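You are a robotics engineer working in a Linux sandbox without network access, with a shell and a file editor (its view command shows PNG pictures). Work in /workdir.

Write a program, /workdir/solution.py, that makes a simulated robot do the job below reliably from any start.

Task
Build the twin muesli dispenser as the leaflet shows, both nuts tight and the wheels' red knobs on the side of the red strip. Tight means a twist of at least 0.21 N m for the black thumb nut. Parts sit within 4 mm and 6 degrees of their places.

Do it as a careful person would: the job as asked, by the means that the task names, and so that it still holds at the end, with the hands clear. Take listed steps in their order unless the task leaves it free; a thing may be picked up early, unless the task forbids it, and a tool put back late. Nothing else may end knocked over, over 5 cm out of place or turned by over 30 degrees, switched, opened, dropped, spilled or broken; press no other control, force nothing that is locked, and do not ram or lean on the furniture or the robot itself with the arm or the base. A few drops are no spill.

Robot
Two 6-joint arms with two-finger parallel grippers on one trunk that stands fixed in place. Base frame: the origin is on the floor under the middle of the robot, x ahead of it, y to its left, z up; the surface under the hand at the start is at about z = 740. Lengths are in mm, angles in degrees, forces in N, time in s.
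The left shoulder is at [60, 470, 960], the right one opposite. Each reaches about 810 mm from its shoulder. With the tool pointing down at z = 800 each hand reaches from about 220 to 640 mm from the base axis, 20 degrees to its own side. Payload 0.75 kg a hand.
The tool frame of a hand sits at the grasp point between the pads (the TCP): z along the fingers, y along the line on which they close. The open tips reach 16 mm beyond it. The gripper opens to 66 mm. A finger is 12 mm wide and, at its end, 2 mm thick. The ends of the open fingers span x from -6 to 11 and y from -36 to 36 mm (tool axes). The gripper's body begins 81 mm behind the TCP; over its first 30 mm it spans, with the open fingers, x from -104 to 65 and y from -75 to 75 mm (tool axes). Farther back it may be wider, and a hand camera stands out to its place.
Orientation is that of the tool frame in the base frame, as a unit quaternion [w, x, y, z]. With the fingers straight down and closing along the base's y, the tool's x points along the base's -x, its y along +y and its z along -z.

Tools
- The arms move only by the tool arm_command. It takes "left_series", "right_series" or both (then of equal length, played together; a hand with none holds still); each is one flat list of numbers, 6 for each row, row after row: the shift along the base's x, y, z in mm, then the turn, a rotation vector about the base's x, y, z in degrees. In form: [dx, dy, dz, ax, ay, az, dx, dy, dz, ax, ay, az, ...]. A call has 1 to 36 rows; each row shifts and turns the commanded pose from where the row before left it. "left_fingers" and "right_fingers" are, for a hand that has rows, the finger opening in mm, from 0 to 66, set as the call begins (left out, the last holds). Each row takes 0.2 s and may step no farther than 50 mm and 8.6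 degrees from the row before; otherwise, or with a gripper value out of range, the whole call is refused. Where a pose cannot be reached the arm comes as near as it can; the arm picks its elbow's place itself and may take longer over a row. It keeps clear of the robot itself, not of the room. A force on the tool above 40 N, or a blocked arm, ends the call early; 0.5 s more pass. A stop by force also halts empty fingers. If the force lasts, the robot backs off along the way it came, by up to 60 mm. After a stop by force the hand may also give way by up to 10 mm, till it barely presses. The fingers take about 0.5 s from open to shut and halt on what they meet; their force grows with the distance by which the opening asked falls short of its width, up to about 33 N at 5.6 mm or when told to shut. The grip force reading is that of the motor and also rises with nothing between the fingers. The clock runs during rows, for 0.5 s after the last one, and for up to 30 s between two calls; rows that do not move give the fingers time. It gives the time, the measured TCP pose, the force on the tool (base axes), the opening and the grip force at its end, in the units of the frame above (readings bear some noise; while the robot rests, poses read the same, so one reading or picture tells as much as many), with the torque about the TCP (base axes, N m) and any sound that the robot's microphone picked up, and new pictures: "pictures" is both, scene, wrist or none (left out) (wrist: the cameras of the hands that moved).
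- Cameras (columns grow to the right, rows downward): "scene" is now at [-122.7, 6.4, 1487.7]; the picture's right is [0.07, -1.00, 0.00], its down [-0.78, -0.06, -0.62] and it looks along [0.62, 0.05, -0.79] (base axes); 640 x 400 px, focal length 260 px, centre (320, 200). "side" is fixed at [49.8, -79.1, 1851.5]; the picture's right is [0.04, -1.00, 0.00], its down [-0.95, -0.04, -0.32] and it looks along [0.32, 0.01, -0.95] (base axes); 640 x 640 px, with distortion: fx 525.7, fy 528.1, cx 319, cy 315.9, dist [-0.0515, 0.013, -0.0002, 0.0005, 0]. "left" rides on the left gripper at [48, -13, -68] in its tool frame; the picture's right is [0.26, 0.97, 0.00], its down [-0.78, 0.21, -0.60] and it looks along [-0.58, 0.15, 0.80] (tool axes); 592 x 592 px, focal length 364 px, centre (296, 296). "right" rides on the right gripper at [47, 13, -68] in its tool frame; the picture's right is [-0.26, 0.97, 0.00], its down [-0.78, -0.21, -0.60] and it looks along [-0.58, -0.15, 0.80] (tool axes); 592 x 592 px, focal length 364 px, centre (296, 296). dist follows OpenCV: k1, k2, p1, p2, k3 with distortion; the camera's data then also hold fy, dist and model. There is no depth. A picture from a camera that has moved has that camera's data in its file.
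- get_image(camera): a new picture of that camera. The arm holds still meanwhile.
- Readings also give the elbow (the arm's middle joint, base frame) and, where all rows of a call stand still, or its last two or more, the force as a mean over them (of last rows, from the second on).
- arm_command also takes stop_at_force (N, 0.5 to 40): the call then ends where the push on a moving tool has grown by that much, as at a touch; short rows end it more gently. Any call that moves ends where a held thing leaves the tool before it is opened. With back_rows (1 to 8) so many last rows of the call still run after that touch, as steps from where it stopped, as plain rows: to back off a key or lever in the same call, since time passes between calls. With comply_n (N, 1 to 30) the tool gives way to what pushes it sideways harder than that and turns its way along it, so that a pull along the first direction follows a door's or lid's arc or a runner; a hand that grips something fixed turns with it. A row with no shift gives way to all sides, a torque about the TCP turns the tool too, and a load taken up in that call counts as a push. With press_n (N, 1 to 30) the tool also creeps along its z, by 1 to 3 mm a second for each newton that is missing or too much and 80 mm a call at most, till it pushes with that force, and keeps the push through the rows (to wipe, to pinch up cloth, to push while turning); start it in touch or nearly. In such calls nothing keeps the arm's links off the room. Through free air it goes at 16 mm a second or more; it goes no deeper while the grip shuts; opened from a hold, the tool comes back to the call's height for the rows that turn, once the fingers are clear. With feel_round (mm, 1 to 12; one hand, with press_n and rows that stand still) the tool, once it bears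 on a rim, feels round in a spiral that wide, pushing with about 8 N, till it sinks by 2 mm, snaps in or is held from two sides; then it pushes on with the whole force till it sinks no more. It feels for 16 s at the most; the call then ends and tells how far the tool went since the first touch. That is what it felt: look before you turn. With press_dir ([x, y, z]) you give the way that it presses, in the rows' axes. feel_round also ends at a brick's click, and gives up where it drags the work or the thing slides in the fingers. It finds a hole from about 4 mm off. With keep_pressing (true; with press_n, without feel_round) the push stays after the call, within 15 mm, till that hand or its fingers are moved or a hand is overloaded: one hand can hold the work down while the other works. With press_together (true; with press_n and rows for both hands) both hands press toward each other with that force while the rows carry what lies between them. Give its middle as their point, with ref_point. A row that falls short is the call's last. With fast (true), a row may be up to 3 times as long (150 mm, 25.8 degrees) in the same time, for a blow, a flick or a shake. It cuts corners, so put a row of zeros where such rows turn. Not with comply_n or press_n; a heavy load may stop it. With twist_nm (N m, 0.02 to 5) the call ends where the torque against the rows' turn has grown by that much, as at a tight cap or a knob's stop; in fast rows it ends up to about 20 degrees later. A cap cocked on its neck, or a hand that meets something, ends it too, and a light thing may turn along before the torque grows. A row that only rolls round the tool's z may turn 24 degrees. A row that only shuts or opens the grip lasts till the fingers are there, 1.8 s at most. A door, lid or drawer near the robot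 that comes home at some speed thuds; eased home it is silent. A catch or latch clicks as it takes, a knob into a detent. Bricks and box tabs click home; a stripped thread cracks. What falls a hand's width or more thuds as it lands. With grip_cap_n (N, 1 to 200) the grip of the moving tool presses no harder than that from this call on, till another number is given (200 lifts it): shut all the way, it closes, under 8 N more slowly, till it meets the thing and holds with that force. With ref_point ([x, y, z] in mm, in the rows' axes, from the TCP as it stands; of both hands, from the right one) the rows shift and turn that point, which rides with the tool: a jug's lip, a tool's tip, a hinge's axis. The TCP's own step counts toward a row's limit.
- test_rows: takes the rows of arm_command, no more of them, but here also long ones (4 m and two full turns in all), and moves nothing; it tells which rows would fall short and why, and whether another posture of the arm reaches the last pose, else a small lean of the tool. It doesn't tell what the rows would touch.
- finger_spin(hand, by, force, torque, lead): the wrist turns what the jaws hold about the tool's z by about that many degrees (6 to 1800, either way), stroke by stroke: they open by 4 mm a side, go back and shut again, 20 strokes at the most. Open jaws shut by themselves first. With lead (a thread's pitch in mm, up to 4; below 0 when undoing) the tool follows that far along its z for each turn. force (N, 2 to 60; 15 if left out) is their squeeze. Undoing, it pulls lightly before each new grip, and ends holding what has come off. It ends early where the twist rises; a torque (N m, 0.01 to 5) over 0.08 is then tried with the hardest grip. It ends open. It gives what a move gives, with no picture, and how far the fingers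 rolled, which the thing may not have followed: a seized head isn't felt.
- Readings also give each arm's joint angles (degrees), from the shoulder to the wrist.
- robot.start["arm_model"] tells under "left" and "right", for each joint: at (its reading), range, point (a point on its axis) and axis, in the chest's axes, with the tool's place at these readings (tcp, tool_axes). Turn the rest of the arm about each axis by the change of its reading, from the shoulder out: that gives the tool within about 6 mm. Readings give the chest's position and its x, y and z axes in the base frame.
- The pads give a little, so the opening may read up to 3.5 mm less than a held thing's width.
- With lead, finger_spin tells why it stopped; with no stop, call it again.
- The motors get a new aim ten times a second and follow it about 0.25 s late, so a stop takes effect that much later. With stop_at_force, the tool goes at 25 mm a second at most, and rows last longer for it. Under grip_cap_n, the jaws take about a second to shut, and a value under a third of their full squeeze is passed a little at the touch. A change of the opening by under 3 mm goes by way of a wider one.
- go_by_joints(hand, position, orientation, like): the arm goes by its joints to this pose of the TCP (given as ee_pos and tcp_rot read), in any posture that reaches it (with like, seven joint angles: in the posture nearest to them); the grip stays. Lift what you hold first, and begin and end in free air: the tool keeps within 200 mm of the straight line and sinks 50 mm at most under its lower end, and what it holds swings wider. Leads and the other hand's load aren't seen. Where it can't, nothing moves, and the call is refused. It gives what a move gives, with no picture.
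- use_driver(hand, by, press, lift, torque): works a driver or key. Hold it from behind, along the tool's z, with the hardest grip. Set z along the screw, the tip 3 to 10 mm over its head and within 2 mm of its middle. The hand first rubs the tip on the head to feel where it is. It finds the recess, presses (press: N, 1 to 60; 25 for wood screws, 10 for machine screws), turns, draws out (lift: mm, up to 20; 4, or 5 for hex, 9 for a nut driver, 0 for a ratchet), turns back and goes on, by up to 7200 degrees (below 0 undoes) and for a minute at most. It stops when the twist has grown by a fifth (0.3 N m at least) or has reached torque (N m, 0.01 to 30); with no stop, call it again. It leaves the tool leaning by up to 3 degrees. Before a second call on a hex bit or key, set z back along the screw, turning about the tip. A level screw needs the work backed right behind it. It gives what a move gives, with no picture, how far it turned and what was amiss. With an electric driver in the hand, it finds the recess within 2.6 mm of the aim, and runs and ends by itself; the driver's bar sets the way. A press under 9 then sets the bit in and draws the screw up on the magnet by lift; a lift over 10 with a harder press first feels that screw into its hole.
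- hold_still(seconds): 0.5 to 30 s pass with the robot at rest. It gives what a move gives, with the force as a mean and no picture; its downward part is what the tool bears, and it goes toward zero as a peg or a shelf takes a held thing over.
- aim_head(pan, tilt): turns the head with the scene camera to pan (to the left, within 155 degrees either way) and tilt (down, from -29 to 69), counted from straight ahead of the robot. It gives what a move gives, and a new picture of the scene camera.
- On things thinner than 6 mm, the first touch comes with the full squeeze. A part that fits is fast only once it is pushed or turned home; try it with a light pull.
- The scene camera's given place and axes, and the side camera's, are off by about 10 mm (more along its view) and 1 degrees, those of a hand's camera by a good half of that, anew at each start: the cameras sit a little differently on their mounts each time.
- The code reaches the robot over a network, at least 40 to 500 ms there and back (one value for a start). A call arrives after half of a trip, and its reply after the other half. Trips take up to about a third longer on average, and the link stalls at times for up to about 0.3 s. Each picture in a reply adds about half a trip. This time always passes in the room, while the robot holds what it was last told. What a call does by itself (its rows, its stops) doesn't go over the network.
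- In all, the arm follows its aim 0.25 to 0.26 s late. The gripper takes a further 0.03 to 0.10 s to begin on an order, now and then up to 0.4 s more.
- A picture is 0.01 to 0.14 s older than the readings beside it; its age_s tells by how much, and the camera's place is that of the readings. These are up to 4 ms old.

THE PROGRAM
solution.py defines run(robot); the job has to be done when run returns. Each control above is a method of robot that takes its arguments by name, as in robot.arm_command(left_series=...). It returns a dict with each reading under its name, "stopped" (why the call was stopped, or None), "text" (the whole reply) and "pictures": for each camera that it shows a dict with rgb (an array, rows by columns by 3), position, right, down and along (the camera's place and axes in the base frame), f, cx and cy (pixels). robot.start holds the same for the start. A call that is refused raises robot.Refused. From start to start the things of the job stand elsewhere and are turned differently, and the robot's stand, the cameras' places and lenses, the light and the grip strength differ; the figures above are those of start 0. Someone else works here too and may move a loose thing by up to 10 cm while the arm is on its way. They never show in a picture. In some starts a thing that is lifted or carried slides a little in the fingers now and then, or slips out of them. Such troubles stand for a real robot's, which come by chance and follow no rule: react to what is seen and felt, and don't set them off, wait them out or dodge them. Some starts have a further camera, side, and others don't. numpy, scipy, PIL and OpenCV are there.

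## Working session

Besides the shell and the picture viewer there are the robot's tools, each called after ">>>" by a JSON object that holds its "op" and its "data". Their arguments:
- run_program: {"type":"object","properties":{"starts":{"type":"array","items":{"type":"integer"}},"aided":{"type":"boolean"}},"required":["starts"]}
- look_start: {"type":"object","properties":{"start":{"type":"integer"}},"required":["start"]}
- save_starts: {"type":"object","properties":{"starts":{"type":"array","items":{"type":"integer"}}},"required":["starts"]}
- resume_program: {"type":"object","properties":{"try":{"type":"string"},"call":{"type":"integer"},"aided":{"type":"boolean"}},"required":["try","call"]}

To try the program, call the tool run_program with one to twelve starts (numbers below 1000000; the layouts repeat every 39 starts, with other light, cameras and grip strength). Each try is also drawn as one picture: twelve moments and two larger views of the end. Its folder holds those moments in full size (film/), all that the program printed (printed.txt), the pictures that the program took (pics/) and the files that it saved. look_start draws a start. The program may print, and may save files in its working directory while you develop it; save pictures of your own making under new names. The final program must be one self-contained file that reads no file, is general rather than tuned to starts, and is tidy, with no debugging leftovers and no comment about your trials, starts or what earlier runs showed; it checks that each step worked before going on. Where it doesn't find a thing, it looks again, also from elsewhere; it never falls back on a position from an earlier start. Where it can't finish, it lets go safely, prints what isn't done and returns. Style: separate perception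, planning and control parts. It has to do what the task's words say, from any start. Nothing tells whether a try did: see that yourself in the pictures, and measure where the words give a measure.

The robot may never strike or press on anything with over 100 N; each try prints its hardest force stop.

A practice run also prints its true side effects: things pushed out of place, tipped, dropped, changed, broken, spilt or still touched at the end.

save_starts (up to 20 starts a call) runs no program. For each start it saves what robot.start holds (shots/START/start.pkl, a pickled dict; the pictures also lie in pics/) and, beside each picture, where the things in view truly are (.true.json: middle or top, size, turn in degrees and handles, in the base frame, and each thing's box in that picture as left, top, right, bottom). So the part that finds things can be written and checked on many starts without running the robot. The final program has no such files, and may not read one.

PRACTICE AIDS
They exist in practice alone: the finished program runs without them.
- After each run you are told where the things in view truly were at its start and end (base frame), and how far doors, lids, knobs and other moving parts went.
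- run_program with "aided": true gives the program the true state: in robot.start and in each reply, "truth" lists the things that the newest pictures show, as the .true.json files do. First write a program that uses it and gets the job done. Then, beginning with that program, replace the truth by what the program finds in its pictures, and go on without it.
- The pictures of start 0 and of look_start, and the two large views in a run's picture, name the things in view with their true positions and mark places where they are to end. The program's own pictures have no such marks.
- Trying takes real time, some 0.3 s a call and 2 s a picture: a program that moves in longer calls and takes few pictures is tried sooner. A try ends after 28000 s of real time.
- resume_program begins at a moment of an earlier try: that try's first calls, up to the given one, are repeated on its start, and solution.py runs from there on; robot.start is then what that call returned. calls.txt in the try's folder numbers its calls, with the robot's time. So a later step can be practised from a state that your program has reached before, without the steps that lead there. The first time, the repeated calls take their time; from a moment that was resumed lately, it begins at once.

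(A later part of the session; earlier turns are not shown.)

```bash
cd /workdir; for s in 4 20 22; do echo == $s; grep -v "joints allow" runs/009_start$s/log.txt | grep -n -A16 "PLACE nut" | cut -c1-330 | head -44; done; grep "joints allow" runs/009_start4/log.txt | head -3 | cut -c1-500
```

```text
== 4
101:[106 327s] PLACE nut [441.  158.2 843.7]  cost 1.4
102-[107 333s]  look l *nut 0.69/68/0 bas 0.75/124/1 cup 0.65/31/0 yok 0.91/83/1 hop 0.77/60/0  off[-0.2  2.7 31.7  0.5  0.2  0.3] inhand[ 0.6  0.  -0.4 -0.9 -0.5  0.1] true dz 0 tilt 1 F[-0. -0. -2.] op 28.9  0.6s
103-[108 336s]  look l *nut 0.69/68/0 bas 0.75/121/1 cup 0.68/26/0 yok 0.92/84/0 hop 0.79/61/0  off[ 0.2  0.3 27.2  0.  -0.1 -0.1] inhand[ 0.6  0.  -0.4 -0.9 -0.5  0.1] true dz 1 tilt 1 F[ 2. -2. -1.] op 28.9  0.3s
104-[109 338s]  look l *nut 0.70/68/0 bas 0.75/116/1 cup 0.70/26/0 yok 0.91/81/0 hop 0.84/55/0 cha 0.90/21/0  off[ 0.   0.  23.5  0.   0.  -0.1] inhand[ 0.6  0.  -0.4 -1.  -0.5  0.1] true dz 0 tilt 1 F[-2.  2. -2.] op 28.9  0.5s
105-[110 341s]  look l *nut 0.70/68/0 bas 0.76/105/1 cup 0.68/30/0 yok 0.92/76/1 hop 0.93/30/0 cha 0.86/24/0  off[ 0.  -0.3 14.9 -0.  -0.1  0. ] inhand[ 0.6  0.  -0.4 -1.  -0.5  0.1] true dz -0 tilt 1 F[-2.  2. -2.] op 28.9  0.5s
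106-[111 414s] TEXT finger_spin {'hand': 'left', 'by': 1440, 'lead': 1.25, 'torque': 0.3} fingers rolled: 352.0 / strokes: 5 | stopped: None
107-[112 415s]  look l bas 0.82/48/2 cup 0.84/37/2 yok 0.84/71/15 whe 0.96/48/3 nut 0.60/91/4  F[ 4. -0.  4.] op 65.4  0.9s
108-[113 478s] TEXT finger_spin {'hand': 'left', 'by': 1440, 'lead': 1.25, 'torque': 0.3} fingers rolled: 112.0 / strokes: 6 | stopped: None
109-[114 479s]  look l bas 0.81/70/1 cup 0.67/50/1 yok 0.84/80/6 whe 0.76/142/1 nut 0.67/91/3  F[ 0.  0. -2.] op 60.0  0.9s
110-[115 552s] TEXT finger_spin {'hand': 'left', 'by': 1440, 'lead': 1.25, 'torque': 0.3} fingers rolled: 356.0 / strokes: 7 / stopped: the twist at the wrist rose to the torque asked for | stopped: the twist at the wrist rose to the torque asked for
111-[116 553s]  look l bas 0.85/94/6 yok 0.91/88/12 nut 0.66/91/1 pil 0.96/18/4 whe 0.72/58/3 cha 0.84/30/2  F[-1.  1.  0.] op 42.1  0.7s
112-[117 583s] TEXT finger_spin {'hand': 'left', 'by': 1440, 'lead': 1.25, 'torque': 0.3} fingers rolled: 53.0 / strokes: 4 / stopped: the arm has no room for the strokes | stopped: the arm has no room for the strokes
113-[118 584s]  look l bas 0.84/39/1 cup 0.83/39/2 whe 0.79/125/1 yok 0.85/73/10 nut 0.77/55/1  F[ 4. -4. -0.] op 28.0  0.8s
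114-[119 662s] TEXT finger_spin {'hand': 'left', 'by': 1440, 'lead': 1.25, 'torque': 0.3} fingers rolled: 170.0 / strokes: 2 / stopped: the grip shut on nothing | stopped: the grip shut on nothing
115-[120 663s]  look l whe 0.72/61/0  F[3. 0. 1.] op 0.1  0.5s
116-[122 668s]  look l bas 0.52/194/4 whe 0.81/161/6 cup 0.53/23/0 nut 0.68/90/19 whe 0.77/109/1 cha 0.89/69/8 hop 0.82/65/0 lid 0.88/65/0  F[-0.  1. -0.] op 48.3  0.9s
117-[122 668s] PLACED nut [-7.6 -0.   3.7 -1.8  0.8 -0.3]
--
125:[131 698s] PLACE nut [ 445.2 -111.7  843.7]  cost 1.2
126-[132 705s]  look r *nut 0.71/68/1 bas 0.51/121/12 yok 0.55/78/6 cup 0.92/22/0 cha 0.88/120/5  off[ 0.3 -0.6 32.2 -0.4 -0.2 -0.1] inhand[ 0.   0.1  0.2  1.6 -0.2 -0. ] true dz 2 tilt 1 F[ 1.  0. -1.] op 29.1  0.4s
127-[133 707s]  look r *nut 0.71/68/0 bas 0.51/109/2 yok 0.57/77/1 cup 0.93/23/0 cha 0.89/101/0  off[ 0.5  0.8 26.5 -0.2 -0.2 -0.1] inhand[ 0.   0.   0.2  1.8 -0.3 -0. ] true dz 1 tilt 1 F[1. 1. 0.] op 29.1  0.2s
128-[134 709s]  look r *nut 0.70/68/0 bas 0.54/101/1 yok 0.55/75/1 cup 0.96/21/0 cha 0.87/93/1  off[ 1.3 -0.  22.1  0.1 -0.2 -0.1] inhand[-0.   0.   0.2  1.8 -0.4 -0. ] true dz 2 tilt 1 F[ 2.  2. -1.] op 29.1  0.3s
129-[135 711s]  look r *nut 0.72/68/0 bas 0.51/117/3 yok 0.58/75/0 cup 0.89/26/1 cha 0.88/90/1  off[-0.3  0.3 22.7  0.  -0.3 -0.1] inhand[-0.   0.   0.3  1.9 -0.5 -0. ] true dz 2 tilt 1 F[6. 5. 0.] op 29.1  0.3s
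130-[136 713s]  look r *nut 0.70/68/0 bas 0.51/120/2 yok 0.57/78/0 cup 0.89/26/0 cha 0.88/88/1  off[-0.5  1.5 23.2  0.3 -0.2 -0.1] inhand[-0.  -0.   0.3  1.9 -0.5 -0. ] true dz 2 tilt 1 F[ 0.  0. -1.] op 29.1  0.2s
131-[137 715s]  look r *nut 0.72/68/0 bas 0.50/118/1 yok 0.59/77/0 cup 0.88/26/0 cha 0.88/91/1  off[ 0.   0.7 23.   0.2 -0.2  0.2] inhand[-0.  -0.   0.3  1.9 -0.5 -0.1] true dz 2 tilt 1 F[ 1.  2. -1.] op 29.1  0.2s
132-[138 716s]  look r *nut 0.73/68/0 yok 0.58/76/1 cup 0.89/25/0 cha 0.86/79/1  off[-0.2  0.1 18.9 -0.1  0.1 -0.1] inhand[-0.  -0.   0.3  2.  -0.6 -0.1] true dz 2 tilt 1 F[ 1.  2. -1.] op 29.0  0.2s
133-[139 718s]  look r *nut 0.71/68/0 yok 0.56/73/1 cup 0.88/27/1 cha 0.89/72/0  off[-0.3 -0.6 16.3 -0.  -0.  -0.1] inhand[-0.1 -0.   0.3  2.  -0.6 -0.1] true dz 2 tilt 2 F[-1. -1.  2.] op 29.0  0.2s
134-[140 740s] TEXT finger_spin {'hand': 'right', 'by': 1440, 'lead': 1.25, 'torque': 0.3} heard: thud / fingers rolled: 130.0 / strokes: 2 / stopped: the grip shut on nothing | stopped: the grip shut on nothing
135-[141 741s]  look r bas 0.73/18/1 yok 0.63/29/2  F[2. 1. 0.] op 0.2  0.6s
136-[142 744s] TEXT finger_spin {'hand': 'right', 'by': 1440, 'lead': 1.25, 'torque': 0.3} fingers rolled: 0.0 / strokes: 0 / stopped: the jaws are shut, and hold nothing | stopped: the jaws are shut, and hold nothing
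137-[143 745s]  look r bas 0.78/18/0 yok 0.69/29/2  F[2. 1. 0.] op 0.2  0.5s
138-[144 748s] TEXT finger_spin {'hand': 'right', 'by': 1440, 'lead': 1.25, 'torque': 0.3} fingers rolled: 0.0 / strokes: 0 / stopped: the jaws are shut, and hold nothing | stopped: the jaws are shut, and hold nothing
139-[145 749s]  look r bas 0.82/18/0 yok 0.73/29/2  F[0. 0. 1.] op 0.2  0.3s
140-[146 752s] TEXT finger_spin {'hand': 'right', 'by': 1440, 'lead': 1.25, 'torque': 0.3} fingers rolled: 0.0 / strokes: 0 / stopped: the jaws are shut, and hold nothing | stopped: the jaws are shut, and hold nothing
141-[147 753s]  look r bas 0.86/18/0 yok 0.79/29/1  F[0. 0. 0.] op 0.2  0.2s
== 20
107:[112 339s] PLACE nut [469.  160.6 843.8]  cost 0.9
108-[113 344s]  look l *nut 0.69/66/0 bas 0.74/153/1 cha 0.91/252/1 whe 0.82/178/0 hop 0.82/67/0  off[-2.5 -1.5 36.5 -0.3  0.3 -0.2] inhand[ 0.5  0.2 -0.3 -0.5 -1.1  0.2] true dz 0 tilt 1 F[-5.  2. -2.] op 28.3  0.6s
109-[114 347s]  look l *nut 0.68/66/0 bas 0.79/134/1 cha 0.91/270/1 whe 0.82/182/1 hop 0.83/56/0  off[ 1.   0.6 25.7  0.3  0.1 -0.1] inhand[ 0.5  0.2 -0.3 -0.6 -1.1  0.2] true dz 1 tilt 2 F[-2.  1. -3.] op 28.3  0.5s
110-[115 349s]  look l *nut 0.70/66/0 bas 0.73/132/0 cha 0.90/279/0 whe 0.79/183/1 hop 0.86/46/0  off[ 0.7 -0.6 23.4 -0.3 -0.2 -0. ] inhand[ 0.5  0.2 -0.2 -0.6 -1.1  0.2] true dz 0 tilt 1 F[-2.  1. -2.] op 28.3  0.4s
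111-[116 351s]  look l *nut 0.68/66/0 bas 0.75/127/2 cha 0.92/279/0 whe 0.80/183/0 hop 0.83/45/0  off[ 0.9  1.1 20.2  0.3 -0.1 -0. ] inhand[ 0.5  0.2 -0.2 -0.7 -1.1  0.2] true dz 1 tilt 1 F[ 4. -4. -0.] op 28.3  0.4s
112-[117 353s]  look l *nut 0.70/66/0 bas 0.76/135/1 cha 0.91/281/1 whe 0.81/184/1 hop 0.81/45/0  off[ 0.3  0.3 21.4  0.  -0.2  0. ] inhand[ 0.5  0.2 -0.2 -0.7 -1.2  0.2] true dz 0 tilt 1 F[ 3. -3.  0.] op 28.3  0.4s
113-[118 355s]  look l *nut 0.70/66/0 bas 0.78/133/5 cha 0.91/279/0 whe 0.81/184/2 hop 0.82/47/0  off[ 0.6 -0.3 23.6 -0.  -0.2  0. ] inhand[ 0.5  0.2 -0.2 -0.7 -1.2  0.2] true dz 1 tilt 1 F[ 2. -2. -0.] op 28.3  0.5s
114-[119 357s]  look l *nut 0.70/66/0 bas 0.74/136/5 cha 0.91/283/2 whe 0.80/184/1 hop 0.84/38/0  off[ 0.1 -0.2 20.4 -0.  -0.1  0. ] inhand[ 0.5  0.2 -0.2 -0.7 -1.2  0.2] true dz 1 tilt 1 F[ 0. -1. -1.] op 28.3  0.5s
115-[120 360s]  look l *nut 0.70/66/0 bas 0.73/130/1 cha 0.91/284/1 whe 0.81/181/1 hop 0.88/26/0  off[-0.3  0.6 14.9 -0.1  0.   0. ] inhand[ 0.5  0.2 -0.2 -0.7 -1.2  0.2] true dz 1 tilt 1 F[-4.  3. -2.] op 28.3  0.4s
116-[121 457s] TEXT finger_spin {'hand': 'left', 'by': 1440, 'lead': 1.25, 'torque': 0.3} fingers rolled: 374.0 / strokes: 6 | stopped: None
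117-[122 459s]  look l bas 0.83/101/4 cup 0.63/58/3 yok 0.86/87/8 whe 0.78/106/6 nut 0.65/91/5  F[-1.  0.  2.] op 66.1  0.8s
118-[123 525s] TEXT finger_spin {'hand': 'left', 'by': 1440, 'lead': 1.25, 'torque': 0.3} fingers rolled: 198.0 / strokes: 4 | stopped: None
119-[124 527s]  look l bas 0.82/86/4 cup 0.59/54/4 yok 0.91/85/2 whe 0.79/109/1 nut 0.65/92/0  F[ 4. -3. -1.] op 66.1  0.4s
120-[125 587s] TEXT finger_spin {'hand': 'left', 'by': 1440, 'lead': 1.25, 'torque': 0.3} fingers rolled: 462.0 / strokes: 6 | stopped: None
121-[126 588s]  look l bas 0.83/87/2 cup 0.69/59/1 yok 0.88/86/16 whe 0.79/116/5 nut 0.69/91/3  F[ 3. -2. -0.] op 63.1  0.6s
122-[127 637s] TEXT finger_spin {'hand': 'left', 'by': 1440, 'lead': 1.25, 'torque': 0.3} fingers rolled: 119.0 / strokes: 5 / stopped: the arm has no room for the strokes | stopped: the arm has no room for the strokes
123-[128 638s]  look l bas 0.79/69/3 cup 0.75/42/3 whe 0.79/112/2 yok 0.87/77/9 nut 0.65/62/0  F[-1.  1. -1.] op 28.8  0.8s
--
133:[139 727s] PLACE nut [ 469.6 -109.4  843.7]  cost 1.2
134-[140 732s]  look r *nut 0.64/67/0 bas 0.76/34/1 yok 0.72/99/7 cha 0.86/108/1  off[ 0.6  0.5 33.6 -0.2 -0.   0.1] inhand[ 0.1  0.1  0.5  0.5 -1.1  0. ] true dz 0 tilt 1 F[ 5.  4. -1.] op 27.6  0.4s
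135-[141 734s]  look r *nut 0.67/67/0 bas 0.75/37/3 cup 0.58/32/1 yok 0.74/84/1 cha 0.88/91/0  off[ 0.7 -0.4 26.  -0.  -0.3  0.1] inhand[ 0.1  0.1  0.5  0.5 -1.1  0. ] true dz 1 tilt 1 F[8. 6. 0.] op 27.6  0.2s
136-[142 736s]  look r *nut 0.66/66/0 bas 0.77/42/7 cup 0.58/30/2 yok 0.83/77/3 cha 0.87/97/5  off[-0.6 -1.1 25.2 -0.1  0.  -0.1] inhand[ 0.1  0.   0.5  0.4 -1.1  0. ] true dz 1 tilt 1 F[2. 1. 1.] op 27.6  0.2s
137-[143 738s]  look r *nut 0.66/66/0 bas 0.79/44/4 cup 0.67/27/0 yok 0.77/75/4 cha 0.86/82/2  off[-0.2 -0.3 19.5 -0.1  0.1  0. ] inhand[ 0.1  0.   0.5  0.4 -1.2  0. ] true dz 0 tilt 1 F[ 2.  3. -1.] op 27.6  0.2s
138-[144 740s]  look r *nut 0.66/66/0 bas 0.75/46/3 cup 0.65/32/1 yok 0.77/78/5 cha 0.88/85/3  off[-0.3 -0.3 22.4  0.  -0.1 -0. ] inhand[ 0.1  0.   0.6  0.4 -1.2  0. ] true dz 0 tilt 1 F[-1. -2. -2.] op 27.6  0.3s
139-[145 742s]  look r *nut 0.68/66/0 bas 0.75/36/1 cup 0.64/26/0 yok 0.80/77/0 cha 0.87/78/1  off[ 0.6  0.4 20.5  0.1 -0.1  0. ] inhand[ 0.1  0.   0.6  0.4 -1.2  0. ] true dz 0 tilt 1 F[7. 7. 1.] op 27.6  0.3s
140-[146 743s]  look r *nut 0.66/66/0 bas 0.82/49/0 cup 0.70/28/0 yok 0.86/69/2 cha 0.89/88/0  off[-1.4 -1.4 18.7 -0.2  0.3  0. ] inhand[ 0.1  0.   0.6  0.3 -1.2  0. ] true dz 1 tilt 2 F[-2. -2. -1.] op 27.6  0.2s
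141-[147 746s]  look r *nut 0.66/66/0 bas 0.78/36/1 cup 0.60/24/0 yok 0.83/78/1 cha 0.89/73/0  off[ 0.5  0.7 18.8  0.2 -0.1  0. ] inhand[ 0.1  0.   0.6  0.3 -1.2  0. ] true dz 1 tilt 1 F[-6. -6. -2.] op 27.6  0.3s
142-[148 765s] TEXT finger_spin {'hand': 'right', 'by': 1440, 'lead': 1.25, 'torque': 0.3} fingers rolled: 120.0 / strokes: 2 / stopped: the grip shut on nothing | stopped: the grip shut on nothing
143-[149 767s]  look r bas 0.75/27/4 yok 0.71/62/4  F[-1. -1.  1.] op 0.1  0.6s
144-[150 770s] TEXT finger_spin {'hand': 'right', 'by': 1440, 'lead': 1.25, 'torque': 0.3} fingers rolled: 0.0 / strokes: 0 / stopped: the jaws are shut, and hold nothing | stopped: the jaws are shut, and hold nothing
145-[151 771s]  look r bas 0.77/26/1 yok 0.70/62/1  F[-1. -0. -0.] op 0.1  0.5s
146-[152 774s] TEXT finger_spin {'hand': 'right', 'by': 1440, 'lead': 1.25, 'torque': 0.3} fingers rolled: 0.0 / strokes: 0 / stopped: the jaws are shut, and hold nothing | stopped: the jaws are shut, and hold nothing
147-[153 775s]  look r bas 0.77/26/1 yok 0.70/62/1  F[-0. -1. -0.] op 0.1  0.5s
148-[154 778s] TEXT finger_spin {'hand': 'right', 'by': 1440, 'lead': 1.25, 'torque': 0.3} fingers rolled: 0.0 / strokes: 0 / stopped: the jaws are shut, and hold nothing | stopped: the jaws are shut, and hold nothing
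149-[155 779s]  look r bas 0.76/26/0 yok 0.72/62/1  F[ 0. -0.  0.] op 0.1  0.6s
== 22
107:[112 344s] PLACE nut [404.3 101.4 843.6]  cost 4.5
108-[113 349s]  look l *nut 0.73/66/1 bas 0.87/87/3 yok 0.78/149/2 cup 0.74/55/1  off[ 0.8 -1.  39.3 -0.4  0.1  0.1] inhand[ 2.6  0.3  0.9  0.6  2.4 -0.4] true dz -0 tilt 2 F[-1.  1. -0.] op 29.1  0.5s
109-[114 351s]  look l *nut 0.75/66/0 bas 0.87/79/2 cup 0.82/52/1 yok 0.82/134/1  off[ 1.6 -0.8 26.8 -0.1 -0.3  0.1] inhand[ 2.6  0.3  0.8  0.5  2.4 -0.4] true dz 0 tilt 2 F[ 2. -3.  1.] op 29.1  0.4s
110-[115 353s]  look l *nut 0.71/66/0 bas 0.85/88/1 cup 0.73/62/2 yok 0.80/123/1  off[-0.2 -0.4 22.1 -0.1 -0.  -0.1] inhand[ 2.6  0.3  0.8  0.5  2.5 -0.4] true dz -0 tilt 2 F[ 0. -1.  1.] op 29.1  0.4s
111-[116 355s]  look l *nut 0.71/66/0 bas 0.85/85/1 cup 0.77/62/1 yok 0.81/122/1  off[-0.4  0.4 21.7  0.1  0.1  0. ] inhand[ 2.6  0.3  0.8  0.6  2.5 -0.4] true dz 0 tilt 2 F[ 2. -2.  1.] op 29.1  0.3s
112-[117 357s]  look l *nut 0.71/66/0 bas 0.85/84/1 cup 0.75/62/2 yok 0.82/116/1  off[-0.1  0.5 19.1  0.3  0.1 -0.2] inhand[ 2.7  0.3  0.8  0.6  2.6 -0.4] true dz -0 tilt 2 F[ 0.  0. -2.] op 29.1  0.2s
113-[118 359s]  look l *nut 0.71/66/0 bas 0.85/84/0 cup 0.76/63/2 yok 0.81/120/1  off[ 0.1 -0.1 20.1  0.1  0.  -0.1] inhand[ 2.7  0.3  0.7  0.6  2.6 -0.4] true dz -0 tilt 2 F[ 1. -2. -1.] op 29.1  0.3s
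114-[119 361s]  look l *nut 0.69/67/2 bas 0.85/81/1 cup 0.80/63/0 yok 0.80/119/1  off[-0.1 -0.5 17.7 -0.2  0.1 -0.1] inhand[ 2.7  0.3  0.8  0.6  2.9 -0.4] true dz 0 tilt 1 F[-1.  0.  1.] op 29.1  0.3s
115-[120 381s] TEXT finger_spin {'hand': 'left', 'by': 1440, 'lead': 1.25, 'torque': 0.3} fingers rolled: 180.0 / strokes: 2 / stopped: the grip shut on nothing | stopped: the grip shut on nothing
116-[121 383s]  look l bas 0.79/118/1 yok 0.67/123/5  F[ 1. -2.  1.] op 0.1  0.7s
117-[122 386s] TEXT finger_spin {'hand': 'left', 'by': 1440, 'lead': 1.25, 'torque': 0.3} fingers rolled: 0.0 / strokes: 0 / stopped: the jaws are shut, and hold nothing | stopped: the jaws are shut, and hold nothing
118-[123 387s]  look l bas 0.80/118/0 yok 0.76/123/3  F[ 1. -1.  1.] op 0.1  0.8s
119-[124 390s] TEXT finger_spin {'hand': 'left', 'by': 1440, 'lead': 1.25, 'torque': 0.3} fingers rolled: 0.0 / strokes: 0 / stopped: the jaws are shut, and hold nothing | stopped: the jaws are shut, and hold nothing
120-[125 391s]  look l bas 0.80/118/0 yok 0.79/124/4  F[-0.  2.  1.] op 0.1  0.8s
121-[126 394s] TEXT finger_spin {'hand': 'left', 'by': 1440, 'lead': 1.25, 'torque': 0.3} fingers rolled: 0.0 / strokes: 0 / stopped: the jaws are shut, and hold nothing | stopped: the jaws are shut, and hold nothing
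122-[127 396s]  look l bas 0.80/119/0 yok 0.80/124/3  F[-1.  1.  1.] op 0.1  1.2s
123-[128 399s] TEXT finger_spin {'hand': 'left', 'by': 1440, 'lead': 1.25, 'torque': 0.3} fingers rolled: 0.0 / strokes: 0 / stopped: the jaws are shut, and hold nothing | stopped: the jaws are shut, and hold nothing
--
132:[139 438s] PLACE nut [ 413.8 -168.5  843.6]  cost 1.5
133-[140 446s]  look r *nut 0.70/64/0 bas 0.82/36/1 cup 0.72/51/0 hop 0.69/197/2 cha 0.94/115/1  off[ 0.5  0.8 35.5  0.3 -0.   0. ] inhand[ 0.3 -0.1  0.2  0.2 -0.7 -0.1] true dz 0 tilt 1 F[ 2.  2. -1.] op 28.5  0.6s
134-[141 448s]  look r *nut 0.68/64/0 bas 0.85/50/2 cup 0.76/60/1 hop 0.67/222/1 cha 0.94/122/1  off[-0.2  0.  27.  -0.1 -0.  -0. ] inhand[ 0.3 -0.1  0.3  0.3 -0.7 -0.1] true dz 1 tilt 1 F[ 1.  0. -1.] op 28.5  0.5s
135-[142 450s]  look r *nut 0.71/64/0 bas 0.81/42/1 cup 0.75/60/0 hop 0.69/220/0 cha 0.95/125/1  off[-0.2  0.  22.   0.  -0.1 -0.1] inhand[ 0.3 -0.1  0.3  0.3 -0.7 -0.1] true dz 1 tilt 1 F[ 0.  1. -0.] op 28.5  0.4s
136-[143 452s]  look r *nut 0.71/64/0 bas 0.77/39/2 hop 0.69/223/0 cup 0.77/41/0 cha 0.94/130/0  off[ 0.  -1.2 13.7 -0.1 -0.1 -0. ] inhand[ 0.3 -0.1  0.3  0.4 -0.8 -0.1] true dz 0 tilt 1 F[-2. -2. -1.] op 28.5  0.4s
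137-[144 480s] TEXT finger_spin {'hand': 'right', 'by': 1440, 'lead': 1.25, 'torque': 0.3} fingers rolled: 113.0 / strokes: 5 / stopped: the arm has no room for the strokes | stopped: the arm has no room for the strokes
138-[145 482s]  look r bas 0.87/28/1 yok 0.81/72/3 nut 0.66/67/4  F[4. 2. 0.] op 29.1  0.4s
139-[146 519s] TEXT finger_spin {'hand': 'right', 'by': 1440, 'lead': 1.25, 'torque': 0.3} fingers rolled: 0.0 / strokes: 0 / stopped: the grip shut on nothing | stopped: the grip shut on nothing
140-[147 520s]  look r bas 0.91/39/3 nut 0.71/68/0  F[2. 0. 4.] op 44.6  0.6s
141-[148 522s] TEXT finger_spin {'hand': 'right', 'by': 1440, 'lead': 1.25, 'torque': 0.3} fingers rolled: 0.0 / strokes: 0 / stopped: the jaws are shut, and hold nothing | stopped: the jaws are shut, and hold nothing
142-[149 524s]  look r bas 0.89/39/4 nut 0.71/68/0  F[2. 0. 3.] op 44.4  0.5s
143-[150 525s] TEXT finger_spin {'hand': 'right', 'by': 1440, 'lead': 1.25, 'torque': 0.3} fingers rolled: 0.0 / strokes: 0 / stopped: the jaws are shut, and hold nothing | stopped: the jaws are shut, and hold nothing
144-[151 527s]  look r bas 0.91/41/2 nut 0.69/69/0  F[2. 1. 5.] op 44.7  0.4s
145-[152 530s] TEXT finger_spin {'hand': 'right', 'by': 1440, 'lead': 1.25, 'torque': 0.3} fingers rolled: 0.0 / strokes: 0 / stopped: the jaws are shut, and hold nothing | stopped: the jaws are shut, and hold nothing
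146-[153 531s]  look r bas 0.92/28/0 nut 0.72/67/1  F[-6. -4.  4.] op 40.4  0.9s
147-[155 536s]  look r bas 0.85/65/1 yok 0.86/116/19 nut 0.70/91/9  F[2. 1. 0.] op 47.3  0.4s
148-[155 536s] PLACED nut [ 0.1 -0.5  8.3 -1.1  0.9  1.7]
[2 6s] TEXT arm_command  left joints allow a turn about the tool's z of: [160.0, -180.0] | stopped: None
[4 10s] TEXT arm_command  right joints allow a turn about the tool's z of: [180.0, -160.0] | stopped: None
[6 21s] TEXT arm_command  left joints allow a turn about the tool's z of: [160.0, -180.0] | stopped: None
```

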